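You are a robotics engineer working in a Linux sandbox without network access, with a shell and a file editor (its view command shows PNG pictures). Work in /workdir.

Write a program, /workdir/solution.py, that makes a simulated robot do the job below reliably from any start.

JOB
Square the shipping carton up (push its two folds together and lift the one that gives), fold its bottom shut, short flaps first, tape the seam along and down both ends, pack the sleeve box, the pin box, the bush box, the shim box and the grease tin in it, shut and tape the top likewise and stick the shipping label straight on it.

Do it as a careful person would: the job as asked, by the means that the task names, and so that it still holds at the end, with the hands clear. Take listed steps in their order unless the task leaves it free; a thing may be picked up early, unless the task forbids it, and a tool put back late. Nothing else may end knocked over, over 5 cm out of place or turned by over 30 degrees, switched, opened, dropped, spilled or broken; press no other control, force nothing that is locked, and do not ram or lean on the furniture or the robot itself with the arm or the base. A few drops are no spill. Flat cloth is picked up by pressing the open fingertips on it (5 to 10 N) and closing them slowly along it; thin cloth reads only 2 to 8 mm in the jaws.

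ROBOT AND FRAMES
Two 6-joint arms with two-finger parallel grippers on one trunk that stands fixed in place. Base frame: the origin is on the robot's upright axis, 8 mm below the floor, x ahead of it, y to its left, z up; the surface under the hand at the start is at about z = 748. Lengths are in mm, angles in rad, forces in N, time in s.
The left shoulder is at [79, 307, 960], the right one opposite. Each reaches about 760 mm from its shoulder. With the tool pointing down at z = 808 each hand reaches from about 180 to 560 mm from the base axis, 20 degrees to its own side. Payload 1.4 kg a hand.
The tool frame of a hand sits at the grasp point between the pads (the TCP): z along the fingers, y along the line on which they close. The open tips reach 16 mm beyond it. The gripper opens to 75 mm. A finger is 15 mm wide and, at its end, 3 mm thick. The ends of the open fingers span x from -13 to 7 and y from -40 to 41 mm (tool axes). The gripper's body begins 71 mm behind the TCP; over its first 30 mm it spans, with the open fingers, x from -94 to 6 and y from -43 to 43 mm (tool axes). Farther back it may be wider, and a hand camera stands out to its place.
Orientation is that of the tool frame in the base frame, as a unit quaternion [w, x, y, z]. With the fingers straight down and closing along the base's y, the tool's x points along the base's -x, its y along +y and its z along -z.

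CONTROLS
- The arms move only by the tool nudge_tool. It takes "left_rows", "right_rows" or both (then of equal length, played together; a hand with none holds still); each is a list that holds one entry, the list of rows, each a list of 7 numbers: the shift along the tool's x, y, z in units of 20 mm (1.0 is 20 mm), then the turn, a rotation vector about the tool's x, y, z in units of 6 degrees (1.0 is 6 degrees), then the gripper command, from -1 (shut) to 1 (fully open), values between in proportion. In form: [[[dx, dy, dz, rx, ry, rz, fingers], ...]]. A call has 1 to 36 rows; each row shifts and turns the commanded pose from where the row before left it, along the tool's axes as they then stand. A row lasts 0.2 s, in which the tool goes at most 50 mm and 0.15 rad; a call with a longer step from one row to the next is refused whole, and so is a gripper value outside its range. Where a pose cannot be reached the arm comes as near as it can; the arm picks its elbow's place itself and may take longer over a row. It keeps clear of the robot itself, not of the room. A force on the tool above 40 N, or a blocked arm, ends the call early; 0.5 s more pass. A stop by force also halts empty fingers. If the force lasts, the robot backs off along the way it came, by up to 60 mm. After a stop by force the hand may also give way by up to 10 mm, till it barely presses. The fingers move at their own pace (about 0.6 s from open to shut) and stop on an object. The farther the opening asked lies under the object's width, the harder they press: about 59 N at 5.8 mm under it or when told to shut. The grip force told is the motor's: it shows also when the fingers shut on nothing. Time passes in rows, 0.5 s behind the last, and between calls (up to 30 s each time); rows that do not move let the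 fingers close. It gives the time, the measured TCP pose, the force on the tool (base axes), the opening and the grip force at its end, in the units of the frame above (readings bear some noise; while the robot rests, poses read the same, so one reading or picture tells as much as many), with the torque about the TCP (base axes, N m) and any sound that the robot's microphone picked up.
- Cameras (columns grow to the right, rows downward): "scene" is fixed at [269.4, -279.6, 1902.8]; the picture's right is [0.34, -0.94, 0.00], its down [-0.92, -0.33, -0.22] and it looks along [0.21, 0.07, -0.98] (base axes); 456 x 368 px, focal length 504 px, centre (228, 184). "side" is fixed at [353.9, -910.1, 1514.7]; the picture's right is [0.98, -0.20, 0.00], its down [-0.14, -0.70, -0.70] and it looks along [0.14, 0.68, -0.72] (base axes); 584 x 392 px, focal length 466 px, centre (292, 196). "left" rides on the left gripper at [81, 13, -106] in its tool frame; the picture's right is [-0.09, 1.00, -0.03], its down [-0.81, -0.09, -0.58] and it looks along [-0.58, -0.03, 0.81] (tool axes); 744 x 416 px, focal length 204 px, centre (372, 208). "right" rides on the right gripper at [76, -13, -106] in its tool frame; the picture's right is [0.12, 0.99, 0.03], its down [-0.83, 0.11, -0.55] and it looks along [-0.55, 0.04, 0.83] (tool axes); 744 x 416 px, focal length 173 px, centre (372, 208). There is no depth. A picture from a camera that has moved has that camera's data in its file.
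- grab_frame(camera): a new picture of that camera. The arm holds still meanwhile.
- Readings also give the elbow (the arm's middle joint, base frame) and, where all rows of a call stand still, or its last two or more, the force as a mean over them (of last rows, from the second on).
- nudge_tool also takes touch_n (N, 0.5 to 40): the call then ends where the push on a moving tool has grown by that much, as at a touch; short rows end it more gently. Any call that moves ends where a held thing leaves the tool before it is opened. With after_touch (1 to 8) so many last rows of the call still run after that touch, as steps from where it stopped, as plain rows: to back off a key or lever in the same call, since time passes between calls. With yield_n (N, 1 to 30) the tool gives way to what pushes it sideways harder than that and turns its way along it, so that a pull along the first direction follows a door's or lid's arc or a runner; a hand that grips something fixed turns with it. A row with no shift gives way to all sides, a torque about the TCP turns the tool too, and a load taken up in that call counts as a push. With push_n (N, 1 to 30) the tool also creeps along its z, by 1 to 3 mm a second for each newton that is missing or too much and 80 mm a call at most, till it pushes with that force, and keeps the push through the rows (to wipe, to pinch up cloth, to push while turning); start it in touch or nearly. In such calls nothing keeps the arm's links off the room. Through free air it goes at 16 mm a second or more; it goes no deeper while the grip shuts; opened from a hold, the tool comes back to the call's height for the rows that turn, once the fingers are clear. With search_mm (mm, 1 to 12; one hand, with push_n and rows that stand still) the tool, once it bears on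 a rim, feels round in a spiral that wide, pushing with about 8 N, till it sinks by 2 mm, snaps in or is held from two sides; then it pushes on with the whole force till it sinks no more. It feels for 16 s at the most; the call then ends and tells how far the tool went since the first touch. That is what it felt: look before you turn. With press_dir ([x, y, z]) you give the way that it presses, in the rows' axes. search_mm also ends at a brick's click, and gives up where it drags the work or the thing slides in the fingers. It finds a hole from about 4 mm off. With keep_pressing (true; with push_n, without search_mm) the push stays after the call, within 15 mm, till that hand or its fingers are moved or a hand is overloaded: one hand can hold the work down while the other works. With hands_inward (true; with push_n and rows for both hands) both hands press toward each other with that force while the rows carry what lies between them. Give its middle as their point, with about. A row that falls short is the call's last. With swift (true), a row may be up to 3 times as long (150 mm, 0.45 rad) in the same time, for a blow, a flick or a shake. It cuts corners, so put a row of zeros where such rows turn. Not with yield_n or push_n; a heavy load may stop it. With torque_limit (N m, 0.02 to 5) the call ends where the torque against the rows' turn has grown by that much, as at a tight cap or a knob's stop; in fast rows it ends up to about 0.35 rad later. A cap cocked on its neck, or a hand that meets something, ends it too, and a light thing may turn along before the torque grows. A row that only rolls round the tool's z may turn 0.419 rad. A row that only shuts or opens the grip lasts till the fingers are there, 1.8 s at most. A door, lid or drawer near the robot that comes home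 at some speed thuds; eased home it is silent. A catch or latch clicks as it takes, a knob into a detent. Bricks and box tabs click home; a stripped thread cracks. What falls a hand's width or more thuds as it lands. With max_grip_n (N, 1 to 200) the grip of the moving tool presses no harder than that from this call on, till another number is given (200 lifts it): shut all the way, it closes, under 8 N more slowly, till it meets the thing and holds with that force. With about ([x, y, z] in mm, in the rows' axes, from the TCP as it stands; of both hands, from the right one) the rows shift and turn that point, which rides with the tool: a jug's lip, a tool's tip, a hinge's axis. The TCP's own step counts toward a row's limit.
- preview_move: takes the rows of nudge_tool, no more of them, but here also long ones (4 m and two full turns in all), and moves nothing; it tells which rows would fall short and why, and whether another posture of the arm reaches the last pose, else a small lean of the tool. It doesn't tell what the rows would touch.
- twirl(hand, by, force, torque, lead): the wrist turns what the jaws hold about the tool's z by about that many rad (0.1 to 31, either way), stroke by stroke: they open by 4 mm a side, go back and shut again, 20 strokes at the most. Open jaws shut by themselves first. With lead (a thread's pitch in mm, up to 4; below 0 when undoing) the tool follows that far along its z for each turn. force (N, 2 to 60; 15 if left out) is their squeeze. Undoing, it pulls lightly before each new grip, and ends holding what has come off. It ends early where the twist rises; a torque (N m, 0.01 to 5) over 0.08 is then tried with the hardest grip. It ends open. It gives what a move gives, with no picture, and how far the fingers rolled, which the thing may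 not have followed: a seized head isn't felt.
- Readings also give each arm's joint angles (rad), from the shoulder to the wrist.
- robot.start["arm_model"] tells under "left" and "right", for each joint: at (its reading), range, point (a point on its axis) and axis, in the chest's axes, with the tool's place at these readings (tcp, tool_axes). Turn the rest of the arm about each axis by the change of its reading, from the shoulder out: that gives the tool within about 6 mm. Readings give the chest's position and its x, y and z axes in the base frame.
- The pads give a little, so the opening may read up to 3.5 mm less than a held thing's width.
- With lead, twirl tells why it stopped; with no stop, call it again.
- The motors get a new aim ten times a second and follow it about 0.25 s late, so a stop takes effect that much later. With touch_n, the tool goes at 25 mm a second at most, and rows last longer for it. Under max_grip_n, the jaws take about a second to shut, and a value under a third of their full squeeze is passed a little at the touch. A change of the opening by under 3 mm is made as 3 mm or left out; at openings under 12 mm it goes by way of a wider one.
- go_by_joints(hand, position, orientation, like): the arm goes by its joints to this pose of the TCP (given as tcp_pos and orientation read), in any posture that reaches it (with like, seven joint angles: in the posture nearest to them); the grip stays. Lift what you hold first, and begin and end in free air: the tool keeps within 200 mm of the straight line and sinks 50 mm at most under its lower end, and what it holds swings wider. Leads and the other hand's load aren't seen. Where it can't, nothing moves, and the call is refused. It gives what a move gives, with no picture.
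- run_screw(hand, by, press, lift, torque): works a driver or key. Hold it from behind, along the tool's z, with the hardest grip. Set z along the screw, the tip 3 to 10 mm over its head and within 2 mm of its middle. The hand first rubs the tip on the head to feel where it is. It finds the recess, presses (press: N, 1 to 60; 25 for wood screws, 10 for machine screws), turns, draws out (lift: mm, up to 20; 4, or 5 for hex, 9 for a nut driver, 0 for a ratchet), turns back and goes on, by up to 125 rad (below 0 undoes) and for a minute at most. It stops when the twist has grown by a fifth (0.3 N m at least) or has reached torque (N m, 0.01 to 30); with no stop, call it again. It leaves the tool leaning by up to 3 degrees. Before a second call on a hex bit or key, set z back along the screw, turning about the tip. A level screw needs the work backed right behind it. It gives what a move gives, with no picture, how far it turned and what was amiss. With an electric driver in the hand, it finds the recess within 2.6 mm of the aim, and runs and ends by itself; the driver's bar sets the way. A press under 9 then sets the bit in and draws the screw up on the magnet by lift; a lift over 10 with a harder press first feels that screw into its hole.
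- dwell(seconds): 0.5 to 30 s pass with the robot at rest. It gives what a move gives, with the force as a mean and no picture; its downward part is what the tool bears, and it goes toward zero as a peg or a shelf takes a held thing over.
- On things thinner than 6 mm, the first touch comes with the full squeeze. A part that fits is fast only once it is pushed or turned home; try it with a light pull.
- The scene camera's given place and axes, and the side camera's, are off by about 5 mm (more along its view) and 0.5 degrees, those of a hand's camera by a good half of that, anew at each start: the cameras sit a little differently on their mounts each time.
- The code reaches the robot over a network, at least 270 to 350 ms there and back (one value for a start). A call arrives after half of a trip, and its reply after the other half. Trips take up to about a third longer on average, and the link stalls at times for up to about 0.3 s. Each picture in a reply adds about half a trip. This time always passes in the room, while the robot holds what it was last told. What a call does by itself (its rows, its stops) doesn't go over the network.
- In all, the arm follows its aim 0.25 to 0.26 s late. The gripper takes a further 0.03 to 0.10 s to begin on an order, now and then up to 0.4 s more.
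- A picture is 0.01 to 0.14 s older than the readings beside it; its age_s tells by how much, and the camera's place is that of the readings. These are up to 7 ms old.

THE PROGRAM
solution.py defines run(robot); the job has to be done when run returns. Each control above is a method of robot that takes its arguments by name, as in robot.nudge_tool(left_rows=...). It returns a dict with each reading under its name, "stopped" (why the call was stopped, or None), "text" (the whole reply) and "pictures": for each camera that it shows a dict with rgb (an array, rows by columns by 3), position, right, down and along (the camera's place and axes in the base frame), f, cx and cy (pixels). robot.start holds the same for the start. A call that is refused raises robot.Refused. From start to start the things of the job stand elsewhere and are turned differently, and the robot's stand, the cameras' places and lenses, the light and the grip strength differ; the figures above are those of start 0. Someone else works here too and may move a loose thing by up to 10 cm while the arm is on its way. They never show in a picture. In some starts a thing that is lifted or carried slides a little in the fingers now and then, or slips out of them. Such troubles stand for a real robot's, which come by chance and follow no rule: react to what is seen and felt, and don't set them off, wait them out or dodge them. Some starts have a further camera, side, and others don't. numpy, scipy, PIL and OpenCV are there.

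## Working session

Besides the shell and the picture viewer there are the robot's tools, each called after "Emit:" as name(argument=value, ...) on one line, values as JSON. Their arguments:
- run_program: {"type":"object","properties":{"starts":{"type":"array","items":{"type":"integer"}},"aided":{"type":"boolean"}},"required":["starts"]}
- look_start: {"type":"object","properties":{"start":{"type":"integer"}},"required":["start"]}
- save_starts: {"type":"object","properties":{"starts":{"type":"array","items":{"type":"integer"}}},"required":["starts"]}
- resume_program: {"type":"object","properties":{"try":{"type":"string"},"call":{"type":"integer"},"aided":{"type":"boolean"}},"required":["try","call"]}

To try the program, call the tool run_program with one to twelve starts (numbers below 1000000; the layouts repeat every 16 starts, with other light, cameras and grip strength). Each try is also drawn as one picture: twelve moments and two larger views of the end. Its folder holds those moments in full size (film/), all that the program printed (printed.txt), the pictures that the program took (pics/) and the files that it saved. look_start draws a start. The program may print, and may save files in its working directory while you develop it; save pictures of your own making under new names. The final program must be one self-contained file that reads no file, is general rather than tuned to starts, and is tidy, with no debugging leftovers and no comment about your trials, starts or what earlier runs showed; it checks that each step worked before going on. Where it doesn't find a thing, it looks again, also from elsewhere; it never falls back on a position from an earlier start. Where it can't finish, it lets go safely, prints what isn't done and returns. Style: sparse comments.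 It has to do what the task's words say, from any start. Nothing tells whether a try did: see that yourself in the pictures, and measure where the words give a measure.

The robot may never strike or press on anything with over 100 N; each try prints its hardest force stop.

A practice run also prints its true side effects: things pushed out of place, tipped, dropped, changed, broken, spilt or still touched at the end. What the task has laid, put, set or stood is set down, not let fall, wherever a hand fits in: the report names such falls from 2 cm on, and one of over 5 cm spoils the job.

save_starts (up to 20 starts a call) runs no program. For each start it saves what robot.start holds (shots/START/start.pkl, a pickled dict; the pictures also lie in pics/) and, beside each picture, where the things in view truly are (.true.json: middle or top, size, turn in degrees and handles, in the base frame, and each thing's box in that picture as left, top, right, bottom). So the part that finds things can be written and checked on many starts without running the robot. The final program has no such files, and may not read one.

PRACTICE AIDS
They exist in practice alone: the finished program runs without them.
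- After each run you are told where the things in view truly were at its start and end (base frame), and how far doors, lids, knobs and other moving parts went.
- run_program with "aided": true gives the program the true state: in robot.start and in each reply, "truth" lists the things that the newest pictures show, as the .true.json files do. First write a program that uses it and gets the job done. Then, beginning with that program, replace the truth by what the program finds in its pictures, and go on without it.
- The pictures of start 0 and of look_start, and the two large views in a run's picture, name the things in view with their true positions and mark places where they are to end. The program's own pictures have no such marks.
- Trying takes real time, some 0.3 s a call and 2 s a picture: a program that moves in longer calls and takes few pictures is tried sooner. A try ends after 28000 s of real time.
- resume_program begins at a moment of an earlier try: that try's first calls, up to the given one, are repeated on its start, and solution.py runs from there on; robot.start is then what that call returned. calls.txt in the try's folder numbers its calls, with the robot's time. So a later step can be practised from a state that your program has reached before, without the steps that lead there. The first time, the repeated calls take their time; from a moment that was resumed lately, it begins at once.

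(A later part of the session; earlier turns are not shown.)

```bash
cd /workdir && cat src/job.py
```

```text
def roller_at(point, pull, lean, hold):
    """The tool's pose for the gun's roller at this point, with the handle leant (degrees) the way of the pull."""
    down = -math.cos(lean * DEG) * EZ - math.sin(lean * DEG) * pull
    R = frame(cross(EZ, pull), down)
    return point + R @ (hold[0] - ROLLER), R @ hold[1], 0


def roller_edge(hold):
    return (ROLLER - hold[0]) @ hold[1], EZ @ hold[1]


def attempts(done, complaint, count=4):
    """Goes round till something is done."""
    for attempt in range(count + 1):
        if done():
            return
        if attempt == count:
            raise Failure(complaint)
        yield attempt


WORK = Gun.hold(20, 180)
FINGER_RIDGES = np.array([(x, y, -40) for x in (0, -35) for y in (-9, 9)])


class Packer(Handler):
    def drag(self, way):
        """Slides the flat carton under the open fingertips."""
        carton, right = self.carton, self.right
        path = [body + t * way for t in (0.3, 0.6, 1) for body in carton.bodies()]

        def pose(t, heading, tilt, across):
            return tip_at(carton.p + t * way + across * carton.ahead + 6.3 * EZ, hand(level(heading), tilt), 75, TIP + 5 * EX)

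        style = self.arrange(lambda *style: [(path, {"right": pose(t, *style)}) for t in (0, 1)],
                             (-40, 0, -40), (70, 20, 40), "slide the carton", path)
        self.travel(right, *shifted(pose(0, *style), 30 * EZ))
        self.go(right, pose(0, *style), at(push=-12 * EZ), at(push=5 * unit(way) - 12 * EZ), speed=40)
        end = pose(1, *style)
        for _ in range(3):
            self.go(right, at(right.aim[0] + (end[0] - right.p) * (1, 1, 0)), speed=40, rest=1)
            note("dragged", right.p - end[0])
        self.go(right, (*end, -12 * EZ), at(push=NO_PUSH), shifted(end, 40 * EZ))
        carton.p = carton.p + way
        self.watch(opening=0)

    def square(self):
        carton, least = self.carton, 90.5
        for _ in attempts(lambda: carton.opening > least * DEG, "the carton does not stay square", 10):
            least -= 1.5 * (carton.opening > 80 * DEG)
            for enough in (0.5, 0.4, 0.3) if carton.opening < 8 * DEG else ():
                way = self.site(carton, Packer.push_over, (-100, -120, 0), (170, 120, 0), enough)
                if not way.any():
                    break
                self.drag(way)
            self.push_over()

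    def push_over(self):
        """Holds the lower layer by the left fold, and lifts the right fold and pushes it over toward that."""
        carton, left, right = self.carton, self.left, self.right
        c, u, v, flat = carton.origin(), carton.R[:, 0], carton.R[:, 1], carton.opening < 8 * DEG
        first, last = max(1, carton.opening / DEG - 3), 80 if flat else 146
        shapes = {angle: carton.opened(angle + 1).bodies() for angle in (first, 134, 90, 60)}

        def pin(along, tilt, lean):
            return tip_at(c + along * u - max(108, 125 - first / 2) * v + CARD * EZ, hand(v, tilt, lean, 90))

        def scoop(angle, across, lean, heading, roll):
            R = turn(heading * DEG * EZ) @ hand(v, 0, lean, roll)
            radial, radius = math.cos(angle * DEG) * u + math.sin(angle * DEG) * EZ, max(130, 146 - angle / 2)
            point = c + 110 * u + across * v + CARD * EZ + radius * radial - 6 * cross(radial, v)
            return tip_at(point, R, 75, TIP - 40.5 * EY)

        def plan(*style):
            for angle, blocks in shapes.items():
                yield blocks, {"left": pin(*style[:3]), "right": shifted(scoop(angle, *style[3:]), 16 * u * (angle == first))}

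        def arc(start, end):
            return [scoop(angle, *style[3:]) for angle in np.linspace(start, end, 2 + int(abs(end - start) / 10))[1:]]

        style = self.arrange(plan, (12 if flat else -20, 30, -25, -36, 34, -30, -20), (30, 36 + first / 3, 10, -20, 50, 20, 20),
                             "square the carton", shapes[134] + 25 * EZ)
        reached = first
        if self.pin_down(pin(*style[:3]), v, flat):
            pose, pinned = scoop(first, *style[3:]), left.p[2]
            self.travel(right, *shifted(pose, 16 * u + 30 * EZ if flat else 40 * u))
            self.go(right, shifted(pose, 16 * u), speed=30)
            self.settle(right, within=1)
            self.go(right, shifted(pose, 14 * u - 5 * EZ), shifted(pose, -9 * u - 5 * EZ), speed=20, rest=1)
            note("scoop1", (right.p - pose[0]) @ carton.R, ang("w"))
            while reached < last and -2.5 < left.p[2] - pinned < 4:
                start, reached = reached, min(last, reached + 7 + reached / 3)
                self.go(right, *arc(start, reached), speed=min(70, 20 + reached))
                note("  ", round(reached), round(left.p[2] - pinned, 1), (right.p - right.aim[0]) @ carton.R, ang("w"))
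            self.robot.dwell(seconds=2 if flat else 10)
            start, reached = reached, max(first, 0.75 * reached - 19)
            self.go(right, *arc(start, reached), speed=70)
            self.go(right, shifted(scoop(reached, *style[3:]), 45 * u), speed=25)
        self.go(left, at(push=NO_PUSH), at(left.aim[0] + 25 * EZ - (30 if reached > 8 else 5) * v))
        left.idle = right.idle = True
        vars(carton).update(vars(carton.opened(reached + 1)))
        self.watch(*map(carton.opened, (2, 25, 55, 85)), opening=0.15)

    def pin_down(self, pose, inward, flat):
        """Presses the left fingertips on the lower flap; of a flat carton only a rim stands out, which is felt for."""
        left = self.left

        def press(pose):
            self.go(left, pose, speed=20, rest=1)
            touch = left.p[2]
            self.go(left, at(push=1.5 * inward - 12 * EZ), rest=2)
            note("  pin", touch - pose[0][2], left.p - pose[0], ang("w"))
            return touch, left.p[2]

        self.travel(left, *shifted(pose, 25 * EZ - 25 * inward))
        if not flat:
            self.go(left, shifted(pose, 8 * EZ - 5 * inward), speed=40)
            self.settle(left)
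            press(shifted(pose, -5 * EZ))
            return True
        touch, table = press(shifted(pose, -12 * EZ - 20 * inward))
        pose = shifted(pose, (touch + CARD + 4.5 - pose[0][2]) * EZ)
        for _ in range(4):
            self.go(left, at(push=NO_PUSH), at(left.aim[0] + 16 * EZ), shifted(pose, -20 * inward), shifted(pose, -8 * inward), speed=40)
            self.settle(left, within=1)
            self.go(left, shifted(pose, 6 * inward), speed=20, rest=1)
            note("pin0", (left.p - pose[0]) @ self.carton.R)
            step = press(shifted(pose, 7 * inward - 9 * EZ))[1] - table
            note("step", round(step, 1))
            if 1.8 < step < 5.5:
                return True
            pose = shifted(pose, np.clip(CARD - step, -1.5, 1) * EZ + 4 * inward)
        return False

    def tip_up(self, x, y, heading):
        """Stands the lying carton on its far end: lifts its upper flap, carries it pinched and eases it over."""
        carton, arm = self.carton, self.right
        u, v, yaw = carton.seam, carton.ahead, carton.turn_to(heading)
        own = carton.bodies() - carton.p
        flap = int(np.argmax(own.mean(1) @ (EZ - v)))
        far, near, half = (own @ v).max(), (own @ v).min(), own[..., 2].max()
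        heel, tip = far * v - half * EZ, (near + 22) * v + (half - CARD / 2) * EZ
        first, last = carton.p + heel, vec(x, y, self.rig.table) - turn(yaw * EZ) @ (half * v)
        stages = {}
        for angle in (0, 8, 16, 25, 32, 37, 42, 47, 52, 55, 65, 74, 82, 90):
            t = np.clip((angle - 32) / 20, 0, 1)
            R = turn(t * yaw * EZ) @ turn(-angle * DEG * u)
            p = first + t * (last - first) - R @ heel + 25 * (25 < angle < 55) * EZ
            stages[angle] = p, R, p + np.delete(own, flap, axis=0) @ R.T

        def pose(angle, style, opening, back=0):
            p, R, _ = stages[angle]
            along, heading = style
            askew = turn((angle - np.clip(angle, 25, 65)) * DEG * u)
            return tip_at(p + R @ (tip + along * u - back * v), R @ askew @ hand(v, 90, heading, -90 * SIGN[arm.side]), opening)

        def plan(*style):
            yield 1.2 - abs(style[0]) / 70
            for angle, opening, back in ((0, 40, 31), (90, 40, 30), (65, 0, 0), (52, 0, 0), (32, 0, 0), (25, 0, 0), (0, 40, 0)):
                yield stages[angle][2], {arm.side: pose(angle, style, opening, back)}

        style = self.arrange(plan, (-50, -40), (50, 40), "stand the carton up",
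                             [body for p, R, _ in list(stages.values())[4:] for body in p + own @ R.T])
        self.travel(arm, *pose(0, style, 40, 31))
        self.go(arm, pose(0, style, 40), speed=50)
        self.settle(arm)
        self.go(arm, *[pose(a, style, 16) for a in (0, 8, 16, 25)], speed=50, rest=1)
        self.grip(arm, 0)
        note(ang("w"), arm.p - arm.aim[0], arm.gap)
        self.go(arm, at(push=1.7 * EZ), *[pose(a, style, 0) for a in (32, 37, 42, 47, 52)], speed=70, spin=0.3, rest=1)
        self.settle(arm, within=4)
        note(ang("w"), arm.p - arm.aim[0], arm.gap)
        self.go(arm, (*pose(55, style, 0), NO_PUSH), pose(65, style, 0), pose(74, style, 0),
                *[pose(a, style, 16) for a in (82, 90)], speed=45, spin=0.3, rest=1)
        note(ang("w"), arm.p - arm.aim[0], arm.gap)
        self.go(arm, at(opening=40), at(), pose(90, style, 40, 35), speed=60)
        arm.idle = True
        before = copy.copy(carton)
        carton.p, carton.R = stages[90][0], stages[90][1] @ carton.R
        self.watch(before, opening=0.1, flaps=0.1)

    def shift(self, x, y, heading, within=21):
        """Slides the standing carton."""
        carton = self.carton
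        for _ in range(3):
            yaw, way = carton.turn_to(heading), vec(x, y, carton.p[2]) - carton.p
            if np.linalg.norm(way) < within and abs(yaw) < within / 3 * DEG:
                break
            self.clasp([(carton.p + t * way, turn(t * yaw * EZ), 0) for t in np.linspace(0, 1, 5)], 6 + carton.upper,
                       (75, 0, 5), (80, 0, 27))

    def lay_over(self):
        """Rolls the standing carton onto its far side."""
        carton = self.carton
        held, stages = carton.p - 20 * carton.ahead, []
        for angle in range(0, 91, 15):
            R = turn(-angle * DEG * carton.seam)
            p = held + 0.6 * angle * carton.ahead
            p[2] = self.rig.table - ((carton.bodies() - held) @ R.T)[..., 2].min() + 8 * (0 < angle < 60)
            stages.append((p, R, 0.9 * (0 < angle < 90)))
        self.clasp(stages, 7, (78, 0, 0), (88, 90, 0))

    def clasp(self, stages, squeeze, low, high):
        """Moves the carton between the left pads and the right fingertips through (held point, turn, lift) stages."""
        carton = self.carton
        u, v, held = carton.seam, carton.ahead, stages[0][0]
        path = [p + (carton.bodies() - held) @ R.T for p, R, _ in stages]
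        yaws = [math.atan2(R @ u @ v, R @ u @ u) for _, R, _ in stages]

        def hands(k, style, off=0, force=squeeze):
            p, R, lift = stages[k]
            pitch, spin, up, tilt, lean, roll, follow = style
            pads = R @ turn(spin * DEG * u) @ hand(u, pitch)
            prop = turn((yaws[-1] / 2 + follow * (yaws[k] - yaws[-1] / 2)) * EZ) @ hand(v, tilt, lean, -roll)
            return {"left": (*tip_at(p + up * EZ - (116 + off) * R @ u, pads, 50), lift * EZ + force * R @ u),
                    "right": (*tip_at(p + up * EZ + (117 + off) * R @ u, prop), lift * EZ - force * R @ u)}

        def plan(*style):
            for k in range(len(stages) - 1, -1, -2):
                yield path[k], hands(k, style)
            for k in (0, -1):
                yield path[k], hands(k, style, 25, 0)

        style = self.arrange(plan, (*low, 0, 25, 0, 0), (*high, 70, 70, 110, 1), "move the carton", np.vstack(path))
        for side, arm in self.arms.items():
            self.travel(arm, *hands(0, style, 25)[side][:3])
        self.move(**hands(0, style, 8, 0), speed=50)
        self.settle(*self.arms.values())
        self.both([hands(0, style, 0, force) for force in range(squeeze + 1)], speed=20)
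        for k in range(1, len(stages)):
            self.both([hands(k, style)], speed=50, spin=0.3, rest=1)
        note(ang("w"), self.left.p - self.left.aim[0], self.right.p - self.right.aim[0])
        self.both([hands(-1, style, 0, force) for force in range(squeeze, -1, -1)] + [hands(-1, style, 25, 0)], speed=40)
        self.left.idle = self.right.idle = True
        before, (p, R, _) = copy.copy(carton), stages[-1]
        carton.p, carton.R = p + R @ (carton.p - held), R @ carton.R
        self.watch(before)

    def bend(self, poses, first, last, force):
        """Follows the flaps from their first angles (one for each hand), pushing as hard as they turn out to need."""
        arms = [self.arms[side] for side in first]
        floor = vec(*first.values())
        angles, forces, asked = floor, np.full(len(arms), force), floor.min()
        for _ in range(13):
            steps = np.linspace(asked, min(last, angles.min() + 12 + asked / 6), 5)[1:]
            asked = steps[-1]
            self.move(**{side: [poses(side, max(a, first[side]), 0, f * min(1, max(a, first[side]) / 12)) for a in steps]
                         for side, f in zip(first, forces)}, speed=40, rest=1)
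            lag = vec(*[(arm.aim[0] - arm.p) @ unit(arm.push) for arm in arms])
            angles, forces = np.maximum(asked, floor) - lag, np.clip(forces + 0.09 * lag, 0.4 * force, 2 * force)
            note(" ", round(asked), angles, forces, ang("lbf", "rbf", "fbf", "kbf") if not self.carton.upper else ang("ltf", "rtf", "ftf", "ktf"))
            if asked == last and angles.min() > last - 3:
                break
        return np.minimum(angles, last)

    def crease(self, toward, goal, force, slope, low, high, aid=None):
        """Folds two opposite flaps at once, so that the pushes on the carton cancel. The right hand's faces this way."""
        carton, before, ahead = self.carton, copy.deepcopy(self.carton), self.carton.ahead
        hinges = {side: carton.hinge(s * toward) for side, s in SIGN.items()}
        numbers = [hinge[0] for hinge in hinges.values()]
        whole = carton.bodies()
        rest = np.delete(whole, [3 * k + 1 + carton.upper for k in numbers + [1, 3]], axis=0)

        def plough(style, side):
            """The tool's axes, and its leading finger edge as inward + i upward and along the seam."""
            s = SIGN[side]
            tilt, lean, roll = np.reshape(style[1:], (2, 3))[int(s > 0)]
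            R = hand(ahead, tilt, s * lean, -s * roll)
            edge = min(FINGER_RIDGES @ R.T, key=lambda edge: math.atan2(edge[2], -s * edge @ toward))
            return R, edge @ (1j * EZ - s * toward), edge @ carton.seam

        def pose(style, side, angle, off=0, force=0):
            s, (R, edge, along), tilt = SIGN[side], plough(style, side), max(0, slope - angle) * DEG
            point = on_flap(hinges[side], angle, FLAP - 19 * math.cos(tilt), 19 * math.sin(tilt))
< truncated lines 275-326 >
...= carton.bodies(flaps=flaps)

        def plan(*style):
            for up in (-10, 30, 70):
                yield blocks, {"right": self.bar(up, *style)}
            for helper in helpers:
                yield (), {"right": self.bar(0, *style), "left": helper}

        style = self.arrange(plan, (-60, -24, -30, -22), (-52, 20, 6, 8), "hold the short flaps down", least=-0.2)
        self.travel(right, *self.bar(70, *style), blocks=ajar)
        self.settle(right, within=2.5)
        self.go(right, (*self.bar(0, *style), -5 * EZ), speed=40, rest=1)
        note("bar", right.p - right.aim[0], ang("ltf", "rtf", "ftf", "ktf"))
        return self.bar(70, *style)

    def bar(self, up, along=-52, across=-3, tilt=-15, heading=-6):
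        carton = self.carton
        R = turn(-tilt * DEG * carton.seam) @ turn(heading * DEG * EZ) @ hand(carton.seam, -40)
        return tip_at(carton.p + along * carton.seam + across * carton.ahead + (44 + up) * EZ, R)

    def fold_short_flaps(self):
        goal = 102 if self.carton.upper else 150
        return self.crease(self.carton.seam, goal, 3.8, 14, (0, *(-10, 15, 60) * 2), (0, *(40, 32, 120) * 2))

    def fold_long_flaps(self):
        aid = 38 if self.carton.upper and self.carton.flaps[1, ::2].max() < 20 * DEG else None
        return self.crease(-self.carton.ahead, 90, 5.2, 58, (0, 10, 48, 50, -35, 10, -30), (40, 55, 65, 130, 10, 65, 50), aid)

    def shut(self):
        for fold in (self.fold_short_flaps, self.fold_long_flaps):
            for _ in attempts(fold, "the flaps do not stay folded", 2):
                self.shift(*self.spot, 35)

    def pack(self):
        shim, tin, sleeve, pin, bush = self.items
        floor = 2 * CARD
        for item, side in ((sleeve, -1), (pin, 1)):
            self.stow(item, side * (item.size[0] / 2 + 4), floor)
        for item, side in ((tin, 0), (bush, -1), (shim, 1)):
            self.stow(item, side * (item.size[0] / 2 + tin.size[0] / 2 + 6), floor + pin.size[2])

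    @persistent
    def stow(self, item, along, height):
        """Sets the item on the carton's middle line."""
        carton, right = self.carton, self.right
        blocks = carton.bodies()
        goal = item.moved(vec(*carton.p[:2], self.rig.table + height) + along * carton.seam, frame(EZ, carton.seam))

        def way_in(opening, hold, sway, swing):
            return [goal.moved(goal.p + sway * min(1, up / 50) * carton.seam,
                               turn(swing * DEG * max(0, up - 40) / 140 * carton.seam) @ goal.R).held(hold, opening, up)
                    for up in (195 - height, 110, 70, 40, 0)]

        def entry(tilt, flip, offset, sway, swing):
            yield 1 - abs(offset) / 2
            yield (LENGTH / 2 - abs(along + sway) - item.size[0] / 2 - 3) / 8
            for pose in way_in(item.width + 8, item.hold(tilt, 180 * (flip > 0), 0, offset), sway, swing):
                yield blocks, {"right": pose}

        tilt, flip, offset, *style = self.arrange(entry, (-20 if item.round else 8, -1, -1, -12, 0), (30, 1, 1, 12, 16),
                                                  f"pack the {item.name}", least=-0.4)
        hold = functools.partial(item.hold, tilt, offset=offset)
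        self.fetch(item, hold, (-180, 180))
        right.hold = hold(180 * (flip > 0))
        self.travel(right, *way_in(0, right.hold, *style)[0])
        self.check_hold(right)
        self.settle(right, within=2.5)
        self.go(right, *way_in(0, right.hold, *style)[:4], speed=70)
        self.put(right, goal, item.width + 8)
        self.standing.remove(item)
        self.go(right, *way_in(item.width + 8, right.hold, *style)[2::-1], speed=100)
        right.idle = True
        shown = evidence([self.view("right")], item.top(), item.colour, BROWN | DARK).mean()
        note("  packed", round(shown, 2))

    def tape(self):
        """Rolls the gun up the right end, along the seam and down the left end, while the left hand holds the carton."""
        carton, left, right = self.carton, self.left, self.right
        pull, far, top = -carton.seam, carton.ahead, carton.p + 50 * EZ
        flaps = carton.flaps.copy()
        flaps[carton.upper] = 90 * DEG
        blocks = carton.bodies(flaps=flaps)
        around = [*blocks, *self.obstacles(carton)]
        right.edge = roller_edge(right.hold)
        error, low = np.zeros(3), -43 if carton.upper else -51

        def roller(along, up, lean, push=NO_PUSH):
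            return *roller_at(top + error + along * pull + up * EZ, pull, lean, right.hold), push

        def straddle(up, along, heading, tilt, opening=50):
            return tip_at(top + along * pull + up * EZ, hand(turn(heading * DEG * EZ) @ -pull, tilt), opening, TIP + 5 * EX)

        def steady(up, along, across, heading, tilt, roll):
            R = hand(turn(heading * DEG * EZ) @ -pull, tilt, 0, roll)
            return tip_at(top + along * pull + across * far + up * EZ, R, 0, TIP + 5 * EX)

        def plan(*style):
            for spot in ((128, low - 6, 55, -5 * pull), (128, 0, 55, -5 * pull), (88, 14, 52, -6 * EZ), (190, low, 25)):
                yield blocks, {"right": roller(*spot), "left": (*steady(3, *style[3:]), -22 * EZ)}
            for spot in ((-150, low, -3), (-45, 14, 10, -6 * EZ), (-128, 0, -3, 5 * pull)):
                yield blocks, {"right": roller(*spot), "left": (*straddle(3, *style[:3]), -16 * EZ)}
            yield blocks, {"left": straddle(62, *style[:3], 70)}
            yield blocks, {"right": roller(20, 14, 28), "left": shifted(steady(25, *style[3:]), 25 * far)}

        def tell(tag):
            r = right.tip - top
            note(" ", tag, vec(r @ pull, r[2], r @ far), ang(), [l for l in self.last["text"].split("\n") if "heard" in l])

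        def roll(along, up, lean, push):
            self.go(right, roller(along, up, lean, push), speed=30, spin=0.2, rest=1)
            tell((along, up))
            miss = top + along * pull + up * EZ - right.tip
            if abs(miss @ unit(push)) > 16:
                raise Missed("the roller has left the carton")
            error[:] += 0.6 * (miss - (miss @ unit(push)) * unit(push))

        style = self.arrange(plan, (15, -20, 35, -40, 30, -70, 35, -40), (65, 20, 62, 50, 50, 0, 68, 40), "tape the seam")
        self.travel(left, *straddle(62, *style[:3], 70))
        self.settle(left)
        self.go(left, straddle(36, *style[:3], 70), (*straddle(0, *style[:3]), -16 * EZ), speed=25, rest=1)
        self.travel(right, *roller(-150, low, -3)[:3], around)
        self.check_hold(right)
        self.heard, right.edge = [], roller_edge(right.hold)
        for attempt in attempts(lambda: self.heard, "the tape does not stick", 3):
            self.go(right, at(push=NO_PUSH), at(right.aim[0] - 8 * attempt * pull), roller(-134, low, -3), speed=30)
            self.settle(right)
            self.go(right, roller(-126, low, -3), at(push=(5 + attempt) * pull), speed=20, rest=2)
            tell("on")
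            roll(-126, -10 + 3 * attempt, -3, (5 + attempt) * pull)
        self.go(right, roller(-126, 0, -3, 4 * pull), roller(-122, 20, 0, 2 * pull), roller(-80, 20, 5), speed=25, rest=1)
        self.settle(right, within=3)
        tell("over")
        self.go(right, roller(-80, 12, 5), at(push=-6 * EZ), speed=20, rest=1)
        tell("top")
        error += (right.tip - top - error - 10 * EZ) * EZ
        roll(-80, 12, 5, -6 * EZ)
        roll(-45, 12, 10, -6 * EZ)
        self.go(left, at(push=NO_PUSH), shifted(straddle(30, *style[:3]), 20 * pull))
        self.travel(left, *shifted(steady(25, *style[3:]), 25 * far), around)
        for along, lean in ((0, 22), (50, 38), (88, 52)):
            roll(along, 12, lean, -6 * EZ)
        self.go(left, steady(15, *style[3:]), steady(0, *style[3:]), at(push=-22 * EZ), speed=40)
        for along, force in ((105, 5), (112, 4), (119, 3), (126, 2)):
            self.go(right, roller(along, 12, 55, -force * EZ), speed=20, spin=0.2, rest=1)
            tell(along)
        error *= 0
        self.go(right, roller(134, -12, 55), speed=25, rest=1)
        self.settle(right, within=3)
        tell("off")
        self.go(right, roller(126, -12, 55), speed=25)
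        roll(126, -12, 55, -5 * pull)
        roll(126, -32, 55, -5 * pull)
        roll(126, low - 6, 55, -5 * pull)
        self.go(right, roller(135, low - 6, 45), roller(170, low, 20), roller(240, low, 10), speed=60, spin=0.3, rest=1)
        tell("cut")
        self.go(left, at(push=NO_PUSH), steady(40, *style[3:]))
        right.edge, left.idle = FINGER_EDGE, True
        if self.heard[-12:] != 11 * ["rip"] + ["snap"]:
            raise Missed("the tape has not run out whole")
        carton.flaps = flaps

    @persistent
    def take_gun(self, gun):
        self.fetch(gun, lambda heading: WORK, (180, 180), self.reserved)
        self.right.idle = True

    @persistent
    def stick(self, label):
        """Lays the label along the front flap, free end first, and presses it on."""
        left, right, carton = self.left, self.right, self.carton
        blocks = carton.bodies()
        goal, u = carton.p + 50 * EZ - 38 * carton.R[:, 2], carton.seam

        def grasp(along, tilt, heading, roll):
            return hand(turn(heading * DEG * EZ) @ along, tilt, 0, math.copysign(90, roll))

        def pinch(back, up, opening, *style):
            return tip_at(label.p - (42 + back) * label.R[:, 1] + (75 + up) * EZ, grasp(label.R[:, 1], *style), opening)

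        def lay(angle, opening, back, _, *style):
            point = goal + (57 - back - 101 * math.cos(angle * DEG)) * u + 101 * math.sin(angle * DEG) * EZ
            return tip_at(point, grasp(u, 62, *style), opening)

        def dab(along, up, heading, tilt, roll):
            return tip_at(goal + along * u + up * EZ, hand(level(heading), tilt, 0, roll))

        def plan(*style):
            yield 1 - abs(style[1]) / 60
            for back, up in ((35, 0), (0, 0), (20, 100)):
                yield blocks, {"left": pinch(back, up, 30, *style[:3])}
            yield blocks, {"left": lay(50, 0, 0, *style[:3])}
            for along in (45, 0):
                yield blocks, {"right": dab(along, 2, *style[3:]), "left": lay(4, 0, 0, *style[:3])}

        def press(along):
            self.go(right, at(push=NO_PUSH), at(right.aim[0] + 12 * EZ), dab(along, 12, *style[3:]), dab(along, 0, *style[3:]),
                    at(push=-8 * EZ), speed=40, rest=3)

        style = self.arrange(plan, (60, -25, -1, 0, 0, -90), (90, 25, 1.1, 120, 35, 90), "stick the label on")
        self.travel(left, *pinch(30, 70, 30, *style[:3]))
        self.confirm(left, label)
        self.go(left, pinch(35, 0, 30, *style[:3]), rest=1)
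        self.settle(left)
        self.go(left, pinch(0, 0, 30, *style[:3]), speed=40, rest=1)
        self.settle(left)
        self.grip(left, 0)
        self.go(left, *[pinch(back, up, 0, *style[:3]) for back, up in ((0, 15), (5, 35), (15, 70), (20, 110))], speed=40, rest=1)
        bare = evidence([self.view("left")], label.top(), DARK, PALE | TABLE).mean()
        note("  bare", round(bare, 2), left.gap)
        if bare < 0:
            raise Missed("the label has not come off the feeder")
        left.carried = placed(np.c_[np.linspace((0, 20, -12), (0, 85, -45), 3), np.full(3, 38)], TIP, left.aim[1].T @ label.R)
        self.travel(left, *shifted(lay(50, 0, 0, *style[:3]), 45 * EZ))
        left.unload()
        self.settle(left)
        snap("left", tag="label")
        self.go(left, *[lay(a, 0, 0, *style[:3]) for a in (50, 40, 30, 20, 10, 4)], speed=35, rest=1)
        self.settle(left)
        self.travel(right, *dab(45, 25, *style[3:]))
        self.settle(right)
        for along in (45, 22, 0):
            press(along)
        self.go(left, lay(7, 10, 0, *style[:3]), rest=3)
        self.go(left, lay(7, 10, 40, *style[:3]), speed=30, rest=1)
        self.withdraw(left)
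        for along in (-22, -45):
            press(along)
        self.go(right, at(push=NO_PUSH), dab(-45, 60, *style[3:]))
        right.idle = True
        stuck = label.moved(goal, frame(EZ, carton.ahead))
        stuck.looks = [label.looks[0] + 25 * EZ]
        seen = stuck.track(self.look_at(goal, 260))
        note("label", round(seen, 2), (stuck.p - goal) @ stuck.R, round(stuck.R[:, 0] @ u / DEG, 1))
        if seen < 0.3 or abs(stuck.R[:, 0] @ u) > 8 * DEG:
            raise Failure("the label does not lie straight on the carton")

    def stick_label(self):
        self.locate(self.label)
        self.stick(self.label)

    def prepare(self):
        self.survey()

    def lay_out(self):
        """Decides where the carton is to be folded and taped, and clears that part of the table."""
        self.home = copy.copy(self.gun)
        far = max(0, 77 - self.bench.inland(vec(400, -170, 0)))
        self.spot = vec(420 + far, far - 185, 6 - far / 8)
        self.tape_spot = vec(452 + far / 2, min(-215, self.label.p[1] - 205), 40)
        ghost = Carton(self.carton.p, self.carton.R, 90)
        ghost.flaps[0] = 90 * DEG
        self.spot += self.site(ghost.placed(*self.spot, self.rig.table, 270), Packer.turn_for_tape, (-25, -55, -6), (25, 10, 6), 0.25)
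        self.reserved = [block(vec(0, -440, self.rig.table), 800 * EX, 560 * EY, 100 * EZ)]
        self.clear(cubes(ghost.placed(*self.spot, self.rig.table, 270).solid() + (0, 0, 0, 55)), self.gun)

    def stand_up(self, turned=0):
        spot = self.spot + (0, 0, turned)
        for _ in attempts(lambda: not self.carton.lying, "the carton does not stand up"):
            self.tip_up(*spot)
        self.shift(*spot, 35)

    def turn_for_tape(self):
        self.shift(*self.tape_spot)

    @persistent
    def seal(self, gun, put_away):
        carton = self.carton
        if self.right.load:
            self.set_aside(gun)
            self.watch()
        self.turn_for_tape()
        self.take_gun(gun)
        ajar = copy.deepcopy(carton)
        self.tape()
        put_away(gun)
        self.watch(ajar, flaps=0.1)
        if carton.flaps[carton.upper, ::2].min() < 75 * DEG:
            raise Missed("the tape does not hold")

    def seal_bottom(self):
        self.seal(self.gun, self.set_aside)

    def seal_top(self):
        self.seal(self.gun, self.return_gun)

    def turn_over(self):
        spot = vec(max(440, self.spot[0]), -200, 8)
        spot += self.site(self.carton.placed(*spot, self.rig.table), Packer.lay_over, (-25, -110, -10), (40, 50, 12))
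        for _ in attempts(lambda: self.carton.lying, "the carton does not turn over"):
            self.shift(*spot)
            self.lay_over()
        self.stand_up(12)

    def return_gun(self, gun):
        home = self.home
        for _ in attempts(lambda: not self.right.load and np.abs(gun.solid() - home.solid()).max() < 40, "the gun is not back"):
            self.put_back(gun, home)
            self.locate(gun)

    def finish(self):
        self.withdraw(self.left, self.right)
```

```bash
cd /workdir && sed -n 272,330p src/job.py
```

```text
        def pose(style, side, angle, off=0, force=0):
            s, (R, edge, along), tilt = SIGN[side], plough(style, side), max(0, slope - angle) * DEG
            point = on_flap(hinges[side], angle, FLAP - 19 * math.cos(tilt), 19 * math.sin(tilt))
            point += (s * style[0] * min(1, 0.4 + angle / 80) - 19 * along / abs(edge) * (slope > 30)) * carton.seam
            point -= 55 * carton.seam * bool(aid and s < 0)
            inward = -hinges[side][2] * math.cos(max(slope, angle) * DEG) - EZ * math.sin(max(slope, angle) * DEG)
            return *tip_at(point - (off + 3) * inward, R), force * inward

        def plan(*style):
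            yield 1 - style[0] / 80
            for side in SIGN if slope > 30 else ():
                yield 1.1 - abs(90 - np.angle(plough(style, side)[1], deg=True) - slope) / 15
            for blocks, angle, off in ((rest, goal, 0), (whole, 0, 20), (rest, 0.6 * goal - 15, 20), (rest, 30, 0), (rest, 55, 0)):
                yield blocks, {side: pose(style, side, angle, off) for side in SIGN}
            for up in (0, 70) if aid else ():
                yield (), {"left": pose(style, "left", aid), "right": self.bar(up)}

        def touch(*sides):
            for side in sides:
                self.travel(self.arms[side], *poses(side, 0, 20)[:3])
            self.move(**{side: poses(side, 0, 8) for side in sides}, speed=40)
            self.settle(*[self.arms[side] for side in sides])
            self.move(**{side: poses(side, 0) for side in sides}, speed=20)

        poses = functools.partial(pose, self.arrange(plan, low, high, "fold the flaps"))
        if aid:
            away = self.hold_down(numbers[0], aid, [poses("left", 0, 20), poses("left", aid)])
            touch("left")
            self.bend(poses, {"left": 0}, aid, force)
            carton.flaps[carton.upper, numbers[0]] = aid * DEG
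            self.go(self.right, at(push=NO_PUSH), away, speed=70)
            note("away", ang("ltf", "rtf", "ftf", "ktf"))
            touch("right")
        else:
            touch("left", "right")
        reached = self.bend(poses, {"left": aid or 0, "right": 0}, goal, force)
        self.robot.dwell(seconds=4)
        back = np.linspace(goal, 0.6 * goal - 15, 6)
        self.move(**{side: [poses(side, a, 0, force * max(0, 1 - k / 3)) for k, a in enumerate(back)]
                     + [poses(side, back[-1], 25)] for side in SIGN}, speed=50)
        self.left.idle = self.right.idle = True
        doubts = np.zeros((2, 4))
        carton.flaps[carton.upper, numbers], doubts[carton.upper] = 0.59 * reached * DEG, 0.15
        self.watch(before, flaps=doubts)
        stayed = np.linalg.norm(carton.p - before.p) < 30 and carton.seam @ before.seam > math.cos(0.25)
        return stayed and carton.flaps[carton.upper, numbers].min() > (0.59 * goal - 14) * DEG

    def hold_down(self, number, angle, helpers):
        """Lays the right fingers along both short flaps, clear of a long flap at this angle; gives the way out."""
        carton, right = self.carton, self.right
        ajar = self.obstacles()
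        carton.flaps[carton.upper, 1::2] = 88 * DEG
        flaps = carton.flaps.copy()
        flaps[carton.upper] = np.roll([angle, 150, -7, 150], number) * DEG
        blocks = carton.bodies(flaps=flaps)

        def plan(*style):
            for up in (-10, 30, 70):
                yield blocks, {"right": self.bar(up, *style)}
```

```bash
cd /workdir && cat src/plan.py src/motion.py
```

```text
FINGER = np.vstack([np.linspace((5.5, 1.5, 14, 1.5), (2, 5.5, -20, 5.5), 7), np.linspace((-1.5, 1.5, 14, 1.5), (-28, 5.5, -20, 5.5), 8),
                    np.linspace((-13, 5, -15, 5), (-22, 9, -40, 9), 3), np.linspace((0, 7, -30, 7), (-8, 16, -58, 16), 3),
                    np.linspace((-36, 7, -30, 7), (-45, 16, -58, 16), 3), [(-28, 16, -58, 16), (-62, 10, -54, 10), (-82, 10, -62, 10)]])
PALM = np.vstack([[(x, y, -81, 14) for x in np.linspace(-85, -4, 5) for y in np.linspace(-34, 34, 4)],
                  np.linspace((-44, 0, -105, 31), (-44, 0, -185, 33), 4), np.linspace((0, 0, -127, 13), (70, 0, -127, 13), 5)])


@functools.lru_cache
def hand_balls(opening):
    """The hand as balls (x, y, z, radius) in the tool's axes."""
    finger = FINGER + (0, opening / 2, 0, 0)
    return np.vstack([finger, finger * (1, -1, 1, 1), PALM, [(88, y, -120, 20) for y in (-14, 14)]])


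def arm_balls(side, q):
    shoulder, elbow, wrist, hand = arm_points(side, q)
    radial, pitch = vec(math.cos(q[0]), SIGN[side] * math.sin(q[0]), 0), q[1] + q[2]
    bow = elbow - 60 * (math.cos(pitch) * radial - math.sin(pitch) * EZ)
    motor = hand - 67 * (math.cos(pitch + q[3]) * radial - math.sin(pitch + q[3]) * EZ)
    shares = np.arange(7)[:, None] / 6
    points = np.vstack([shoulder + shares * (elbow - shoulder), bow + shares * (wrist - bow), (wrist + motor) / 2, motor,
                        (wrist + hand) / 2, (60, -300 * SIGN[side], 930)])
    return np.column_stack([points, [48] + [38] * 5 + [46] + [36] * 8 + [30, 36, 45]])


def placed(balls, p, R):
    return np.column_stack([p + balls[:, :3] @ R.T, balls[:, 3]])


class Room:
    """Blocks that the arms have to keep off."""

    def __init__(self, *groups):
        blocks = np.concatenate([np.reshape(blocks, (-1, 8, 3)) for blocks in groups])
        edges = (blocks[:, (4, 2, 1)] - blocks[:, :1]).swapaxes(0, 1)
        self.half = np.linalg.norm(edges, axis=2, keepdims=True) / 2
        self.axes = edges / self.half / 2
        self.middle = (self.axes * blocks[:, 0]).sum(2, keepdims=True) + self.half

    def distance(self, balls):
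        return self.distances(balls).min()

    def distances(self, balls):
        beyond = np.abs(self.axes @ balls[:, :3].T - self.middle) - self.half
        return (np.sqrt((np.maximum(beyond, 0) ** 2).sum(0)) + np.minimum(beyond.max(0), 0)).min(0) - balls[:, 3]


def ball_distance(a, b):
    return (cdist(a[:, :3], b[:, :3]) - a[:, 3:] - b[:, 3]).min()


LINK_ROOM = vec(0, 0, 0, 20)
STAND = Room([block(vec(-150, -460, 500), deep * EX, 920 * EY, high * EZ) for deep, high in ((280, 402), (297, 350))])


def self_distance(hand, links):
    """How far an arm stays from the stand and from its own shoulder."""
    return min(STAND.distance(hand) - 3, STAND.distance(links[7:-1]) - 28, ball_distance(hand, links[[0, 1, 2, 3, 4, -1]]) + 8)


class Planner(Body):
    def balls(self, arm, q, opening=None):
        own = np.vstack([hand_balls(arm.opening if opening is None else opening), arm.carried])
        return placed(own, *self.rig.tool(arm.side, q, weight=0)), arm_balls(arm.side, q)

    def partner(self, arm):
        return self.left if arm is self.right else self.right

    def judge(self, arm, blocks, opening=None):
        """A function that tells how far a posture stays from the blocks, the stand and the other arm."""
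        room, partner = Room(blocks), self.partner(arm)
        hand2, links2 = self.balls(partner, partner.wanted)
        others = np.vstack([hand2, links2 + LINK_ROOM])

        def clearance(q):
            hand, links = self.balls(arm, q, opening)
            return min(room.distance(np.vstack([hand, self.rig.forearm(arm.side, q)])), self_distance(hand, links),
                       ball_distance(np.vstack([hand, links + LINK_ROOM]), others))
        return clearance

    def comfort(self, blocks, poses, clutter, floor):
        """How freely the arms stand at these poses: 1 is ample, under 0 they touch something or fall short."""
        postures = {side: self.rig.posture(side, *pose[:2], exact=False) for side, pose in poses.items()}
        worst = min(map(margin, postures.values())) / 0.3
        if worst <= floor:
            return worst
        room, real, commanded = Room(blocks, clutter), [], []
        for side, q in postures.items():
            arm, (p, R, opening, push) = self.arms[side], at(*poses[side])
            own = np.vstack([hand_balls(opening), arm.carried])
            from_tips = np.linalg.norm((own[:, :3] - arm.edge[0]) @ (np.eye(3) - np.outer(*2 * arm.edge[1:])), axis=1)
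            hand, links = placed(own, p, R), arm_balls(side, q)
            worst = min(worst, (room.distances(hand) / np.clip(0.12 * from_tips, 1, 15))[from_tips > 14].min(),
                        room.distance(self.rig.forearm(side, q)) / 20, self_distance(hand, links) / 20)
            real.append(np.vstack([hand, links + LINK_ROOM]))
            if push is not None and push.any():
                q = q + arm.strain(q, R, push)
                worst = min(worst, margin(q) / 0.15)
                commanded.append(np.vstack([placed(own, *forward(side, q)), arm_balls(side, q) + LINK_ROOM]))
        if len(commanded) > 1 and self.right.load:
            worst = min(worst, (ball_distance(*commanded) - 8) / 20)
        return min(worst, ball_distance(*real) / 20) if len(real) > 1 else worst

    def search(self, plan, low, high, clutter, targets=(0.7, 0.5, 0.35, 0.25, 0.2)):
        """Varies the style of a plan, which yields blocks with poses or ratings, till it is comfortable."""
        clutter = np.array(clutter)

        def rate(style, bound):
            cost, worst = 0.0, 1.0
            for step in plan(*style):
                if isinstance(step, tuple):
                    step = self.comfort(*step, clutter, 1 - (bound - cost) ** (1 / 8))
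                cost, worst = cost + max(0, 1 - step) ** 8, min(worst, step)
                if cost >= 0.9999 * bound:
                    return math.inf, worst
            return cost, worst

        low, high, chance = vec(*low), vec(*high), np.random.default_rng(0)
        results, seeds, size = [], [(low + high) / 2], len(low)
        for enough in targets:
            lowest, stride = math.inf, None
            for attempt in range(len(seeds) + 60 * size):
                if attempt < len(seeds):
                    style = seeds[attempt]
                else:
                    if stride is None:
                        reach = min(attempt / 100 + 0.05, chance.choice([0.02, 0.06, 0.15, 0.5]))
                        stride = chance.normal(0, reach, size) * (chance.permutation(size) <= chance.integers(size))
                    style = np.clip(best + (high - low) * stride, low, high)
                cost, worst = rate(style, lowest)
                if cost < lowest:
                    best, lowest, value = style, cost, worst
                else:
                    stride = None
                if value >= 0.9:
                    break
            results.append((value, *best))
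            if max(results)[0] >= enough:
                break
            seeds = chance.uniform(low, high, (25 * size, size))
        return max(results)

    def swept(self, steps, side):
        """The balls of one arm at all poses of a plan."""
        poses = [step[1][side] for step in steps if isinstance(step, tuple) and side in step[1]]
        return np.vstack([np.zeros((0, 4))] + [part for p, R, opening, *_ in poses
                                               for part in self.balls(self.arms[side], self.rig.posture(side, p, R), opening)])

    def adopt(self, plan, found, what, least=0.1):
        """The style that was found for a plan. An idle arm makes way for it."""
        value, *style = found
        note(what, vec(*style), round(value, 2), explain(plan(*style), value))
        if value < least:
            raise NoRoom(f"there is no room to {what}")
        for arm in self.arms.values():
            other = self.swept(plan(*style), self.partner(arm).side)
            if arm.idle and len(other) and ball_distance(np.vstack(self.balls(arm, arm.wanted)), other) < 60:
                self.withdraw(arm)
        return style

    def route(self, arm, goal, clearance, ample):
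        start, side = arm.wanted, arm.side
        ends = [(forward(side, q)[0], min(clearance(q) - 1.5, ample)) for q in (start, goal)]
        tightest = min(0.05, margin(start), margin(goal)) - 0.02

        def free(a, b):
            count = 2 + int(np.abs((b - a) * (500, 500, 400, 250, 180, 120)).max() / 14)
            for t in sorted(np.arange(1, count + 1) / count, key=lambda t: (t * 2.618) % 1):
                q = a + t * (b - a)
                p = forward(side, q)[0]
                needed = min(ample, *(room + 0.2 * np.linalg.norm(p - end) for end, room in ends))
                if margin(q) < tightest or q[1:4].sum() < 0.5 or clearance(q) < needed:
                    return False
            return True

        if free(start, goal):
            return [goal]
        chance = np.random.default_rng(ample)
        trees = [[(start, None)], [(goal, None)]]
        for attempt in range(3000):
            own, far = trees[attempt % 2], trees[1 - attempt % 2]
            node = own[0 if attempt < 8 else chance.integers(len(own))]
            p, R = forward(side, node[0])
            wild = min(1, attempt // 2 / 12)
            lift = EZ * chance.uniform(1 - wild, 1) - R[:, 2] * chance.uniform(0, wild) + chance.normal(0, 0.4 * wild, 3)
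            q = inverse(side, p + 90 * lift, R)
            if attempt > 100 and chance.random() < 0.5:
                q = node[0] + chance.normal((0, -0.15, 0, -0.1, 0, 0), 0.2)
            q = q + chance.uniform(0, wild) * (far[0][0] - q) * (chance.random(6) < 0.3)
            q = np.clip(q, LIMITS[:, 0] + (0.08, 0.08, 0.55, 0.08, 0.08, 0.08), LIMITS[:, 1] - 0.08)
            if not free(node[0], q):
                continue
            own.append((q, node))
            for target in sorted(far, key=lambda n: np.abs(n[0] - q).sum())[:2]:
                if free(q, target[0]):
                    halves = []
                    for link in (own[-1], target):
                        halves.append([])
                        while link:
                            halves[-1].append(link[0])
                            link = link[1]
                    path = halves[attempt % 2][::-1] + halves[1 - attempt % 2]
                    for k in range(len(path) - 2, 0, -1):
                        if free(path[k - 1], path[k + 1]):
                            del path[k]
                    return path[1:]
        return None

    def travel(self, arm, p, R, opening=None, blocks=None):
        """Goes round everything to a pose."""
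        goal, partner = self.rig.posture(arm.side, p, R), self.partner(arm)
        if margin(goal) < -0.02:
            raise Failure(f"the {arm.side} arm does not reach {p.round()}")
        arm.idle = False
        for attempt in range(3):
            gap = ball_distance(np.vstack(self.balls(arm, goal)), np.vstack(self.balls(partner, partner.wanted)))
            if partner.idle and (attempt or gap < 50):
                self.withdraw(partner)
            clearance = self.judge(arm, self.obstacles() if blocks is None else blocks, opening)
            path = clearance(goal) > -6 and self.route(arm, goal, clearance, 18 + 6 * attempt)
            if path and not self.swing(**{arm.side: [(*self.rig.tool(arm.side, q), opening) for q in path]}):
                return
            note("travel again", arm.side, bool(path), round(clearance(arm.wanted)), round(clearance(goal)))
        raise Failure(f"the {arm.side} arm finds no free way to {p.round()}")

    def withdraw(self, *arms):
        for arm in arms:
            s = SIGN[arm.side]
            home = vec(270, -430 * s, 1000)
            if np.linalg.norm(arm.aim[0] - home) > 20:
                self.travel(arm, home, turn(-0.45 * s * EZ) @ turn(2.9 * EY))
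TIP = vec(2, 0, 15.5)
FINGER_EDGE = TIP, EY
NO_PUSH = np.zeros(3)


class Arm:
    """One arm's wanted pose, and the command that gets the soft joints there against friction and load."""

    idle, edge, load = False, FINGER_EDGE, None

    def __init__(self, side, rig, reply):
        self.side, self.rig = side, rig
        self.read(reply)
        self.opening = self.gap
        self.unload()
        self.relax()

    @property
    def aim(self):
        return self.rig.tool(self.side, self.wanted)

    @property
    def p(self):
        return self.rig.tool(self.side, self.joints)[0]

    @property
    def R(self):
        return self.rig.tool(self.side, self.joints)[1]

    @property
    def tip(self):
        return self.p + self.R @ self.edge[0]

    def read(self, reply):
        self.joints = np.delete(vec(*reply[self.side + "_joint angles"]), 2)
        self.gap = reply[self.side + "_finger_gap"]
        self.force = vec(*reply.get(self.side + "_mean force", reply[self.side + "_ft_force"]))

    def unload(self):
        self.load, self.burden, self.carried = None, (0.0, np.zeros(3)), np.zeros((0, 4))

    def relax(self):
        self.push = np.zeros(3)
        self.wanted = self.command = self.joints
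        self.lead = np.zeros(6)

    def friction(self):
        load = np.abs(gravity(self.side, self.wanted))
        return (vec(5, 4, 4, 7, 7, 9) + vec(0, 1.9, 1.7, 5, 22, 0) * load) / 1000

    def step(self, p, R, opening, push):
        q = self.rig.posture(self.side, p, R)
        band = np.maximum(self.friction(), np.abs(self.lead) - 0.3 * np.abs(q - self.wanted))
        self.lead = np.clip(self.lead + 5 * (q - self.wanted), -band, band)
        ahead = WRIST_DELAY * (q - self.wanted)
        self.wanted, self.opening, self.push, self.idle = q, opening, push, False
        return np.r_[np.clip(q + ahead + self.lead + self.strain(q, R, push), *(LIMITS + (0.02, -0.02)).T), opening]

    def strain(self, q, R, push):
        weight, centre = self.burden
        wrench = np.r_[push + weight * EZ, cross(R @ centre, weight * EZ) + cross(R @ self.edge[0], push)]
        return wrench @ jacobian(self.side, q) / 1000 * (1 / STIFFNESS + GEAR_GIVE)

    def correct(self):
        miss = self.wanted - self.joints
        lead = np.where(miss * self.lead > 0, self.lead + miss, 0.7 * np.sign(miss) * self.friction())
        lead = np.sign(miss) * np.clip(np.abs(lead), 0.7 * self.friction(), 3 * self.friction() + 0.01)
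        self.lead = np.where(np.abs(miss) > vec(2, 2, 2, 4, 4, 10) / 1000, lead, self.lead)

    def row(self, order):
        (p, R), (p2, R2) = forward(self.side, self.command), forward(self.side, order)
        return [*(R.T @ (p2 - p) / 20).tolist(), *(turn_of(R.T @ R2) / (6 * DEG)).tolist(),
                float(np.clip(order[6] / 37.5 - 1, -1, 1))]


class Body:
    def __init__(self, robot):
        self.robot, self.last, self.heard = robot, robot.start, []
        self.rig = Rig(robot.start)
        self.arms = {side: Arm(side, self.rig, robot.start) for side in SIGN}
        self.left, self.right = self.arms["left"], self.arms["right"]

    def view(self, camera):
        return View(self.rig, camera, self.robot.grab_frame(camera=camera)["pictures"][camera])

    def play(self, tracks, **options):
        """Plays equally long lists of (position, rotation, opening, push); gives the reason of a stop."""
        arms = [self.arms[side] for side in tracks]
        rows = []
        for steps in zip(*tracks.values()):
            orders = [arm.step(*step) for arm, step in zip(arms, steps)]
            whole = np.array([arm.row(order) for arm, order in zip(arms, orders)])
            size = np.linalg.norm(whole[:, :6].reshape(-1, 2, 3), axis=2) / (2.35, 1.35)
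            for remaining in range(1 + int(size.max()), 0, -1):
                rows.append([])
                for arm, order in zip(arms, orders):
                    part = np.r_[arm.command + (order[:6] - arm.command) / remaining, order[6]]
                    rows[-1].append(arm.row(part))
                    arm.command = part[:6]
        for first in range(0, len(rows), 36):
            batch = zip(*rows[first:first + 36])
            self.last = self.robot.nudge_tool(**{side + "_rows": [list(own)] for side, own in zip(tracks, batch)},
                                              **options)
            self.heard += re.findall(r"\b(?:rip|snap)\b", self.last["text"])
            for arm in self.arms.values():
                arm.read(self.last)
            stop = self.last["stopped"] or "out of reach" * ("out of reach" in self.last["text"])
            if stop:
                self.anchor()
            for arm in self.arms.values():
                if arm.load and arm.gap < arm.load.width - 9:
                    raise Missed(f"the {arm.load.name} has slipped out of the fingers")
            if stop:
                return stop

    def anchor(self):
        """Makes the commands known again after a call that was cut short."""
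        for arm in self.arms.values():
            arm.relax()
            p, R = forward(arm.side, arm.command)
            with contextlib.suppress(self.robot.Refused):
                arm.read(self.robot.go_by_joints(hand=arm.side, position=p.tolist(), like=np.insert(arm.command, 2, 0).tolist(),
                                                 orientation=np.roll(Rotation.from_matrix(R).as_quat(), 1).tolist()))

    def move(self, speed=150, spin=0.6, rest=0, **request):
        """Goes straight through the waypoints given as left= and right=; see at()."""
        paths = {side: request.pop(side) for side in SIGN if side in request}
        paths = {side: [path] if isinstance(path, tuple) else path for side, path in paths.items()}
        tracks = {side: [] for side in paths}
        here = {side: (*self.arms[side].aim, self.arms[side].opening, self.arms[side].push) for side in paths}
        for k in range(max(map(len, paths.values()))):
            goal = {side: [old if new is None else new for old, new in zip(here[side], at(*path[min(k, len(path) - 1)]))]
                    for side, path in paths.items()}
            twist = {side: turn_of(here[side][1].T @ goal[side][1]) for side in paths}
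            seconds = max(max(np.linalg.norm(goal[s][0] - here[s][0]) / speed, np.linalg.norm(twist[s]) / spin,
                              np.linalg.norm(goal[s][3] - here[s][3]) / 20) for s in paths)
            count = max(1, math.ceil(seconds / 0.2 - 1e-6))
            for side in paths:
                (p, R, _, push), (p2, _, opening, push2) = here[side], goal[side]
                tracks[side] += [(p + t * (p2 - p), R @ turn(t * twist[side]), opening, push + t * (push2 - push))
                                 for t in np.arange(1, count + 1) / count]
            here = goal
        return self.play({side: track + track[-1:] * rest for side, track in tracks.items()}, **request)

    def go(self, arm, *path, **options):
        return self.move(**{arm.side: list(path)}, **options)

    def both(self, path, **options):
        return self.move(**{side: [poses[side] for poses in path] for side in SIGN}, **options)

    def grip(self, arm, opening, **options):
        return self.go(arm, at(opening=opening), **options)

    def settle(self, *arms, within=1.5, tries=4):
        for _ in range(tries):
            arms = [arm for arm in arms if np.linalg.norm(arm.p - arm.aim[0]) > within]
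            if not arms:
                break
            for arm in arms:
                arm.correct()
            self.move(rest=1, **{arm.side: at() for arm in arms})

    def swing(self, **paths):
        """Goes through free air by these waypoints, with evenly turning joints."""
        tracks = {}
        for side, path in paths.items():
            q, opening, track = self.arms[side].wanted, self.arms[side].opening, []
            for point in [path] if isinstance(path, tuple) else path:
                p, R, new, _ = at(*point)
                opening = opening if new is None else new
                change = self.rig.posture(side, p, R) - q
                twists = np.array([jacobian(side, q + t * change) @ change for t in (0, 0.5, 1)])
                count = 1 + int((np.linalg.norm(twists.reshape(3, 2, 3), axis=2) / (44, 0.13)).max())
                track += [(*self.rig.tool(side, q + t * change), opening, np.zeros(3))
                          for t in np.arange(1, count + 1) / count]
                q = q + change
            tracks[side] = track
        count = max(map(len, tracks.values())) + 2
        return self.play({side: track + track[-1:] * (count - len(track)) for side, track in tracks.items()})


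def at(p=None, R=None, opening=None, push=None):
    """A waypoint: pose, opening (mm) and the force (N) to exert there. What is left out stays as it is."""
    return p, R, opening, push


def hand(ahead, tilt=0.0, lean=0.0, roll=0.0):
    """The tool pointing down, rolled, leant to the left and then tilted toward the level direction ahead (degrees)."""
    return frame(EZ, ahead) @ turn(-tilt * DEG * EY) @ turn(lean * DEG * EX) @ turn(math.pi * EY) @ turn(roll * DEG * EZ)


def tip_at(point, R, opening=0, tip=TIP):
    return point - R @ tip, R, opening


def shifted(pose, shift):
    return (pose[0] + shift, *pose[1:])


def level(heading):
    return vec(math.cos(heading * DEG), math.sin(heading * DEG), 0)
```

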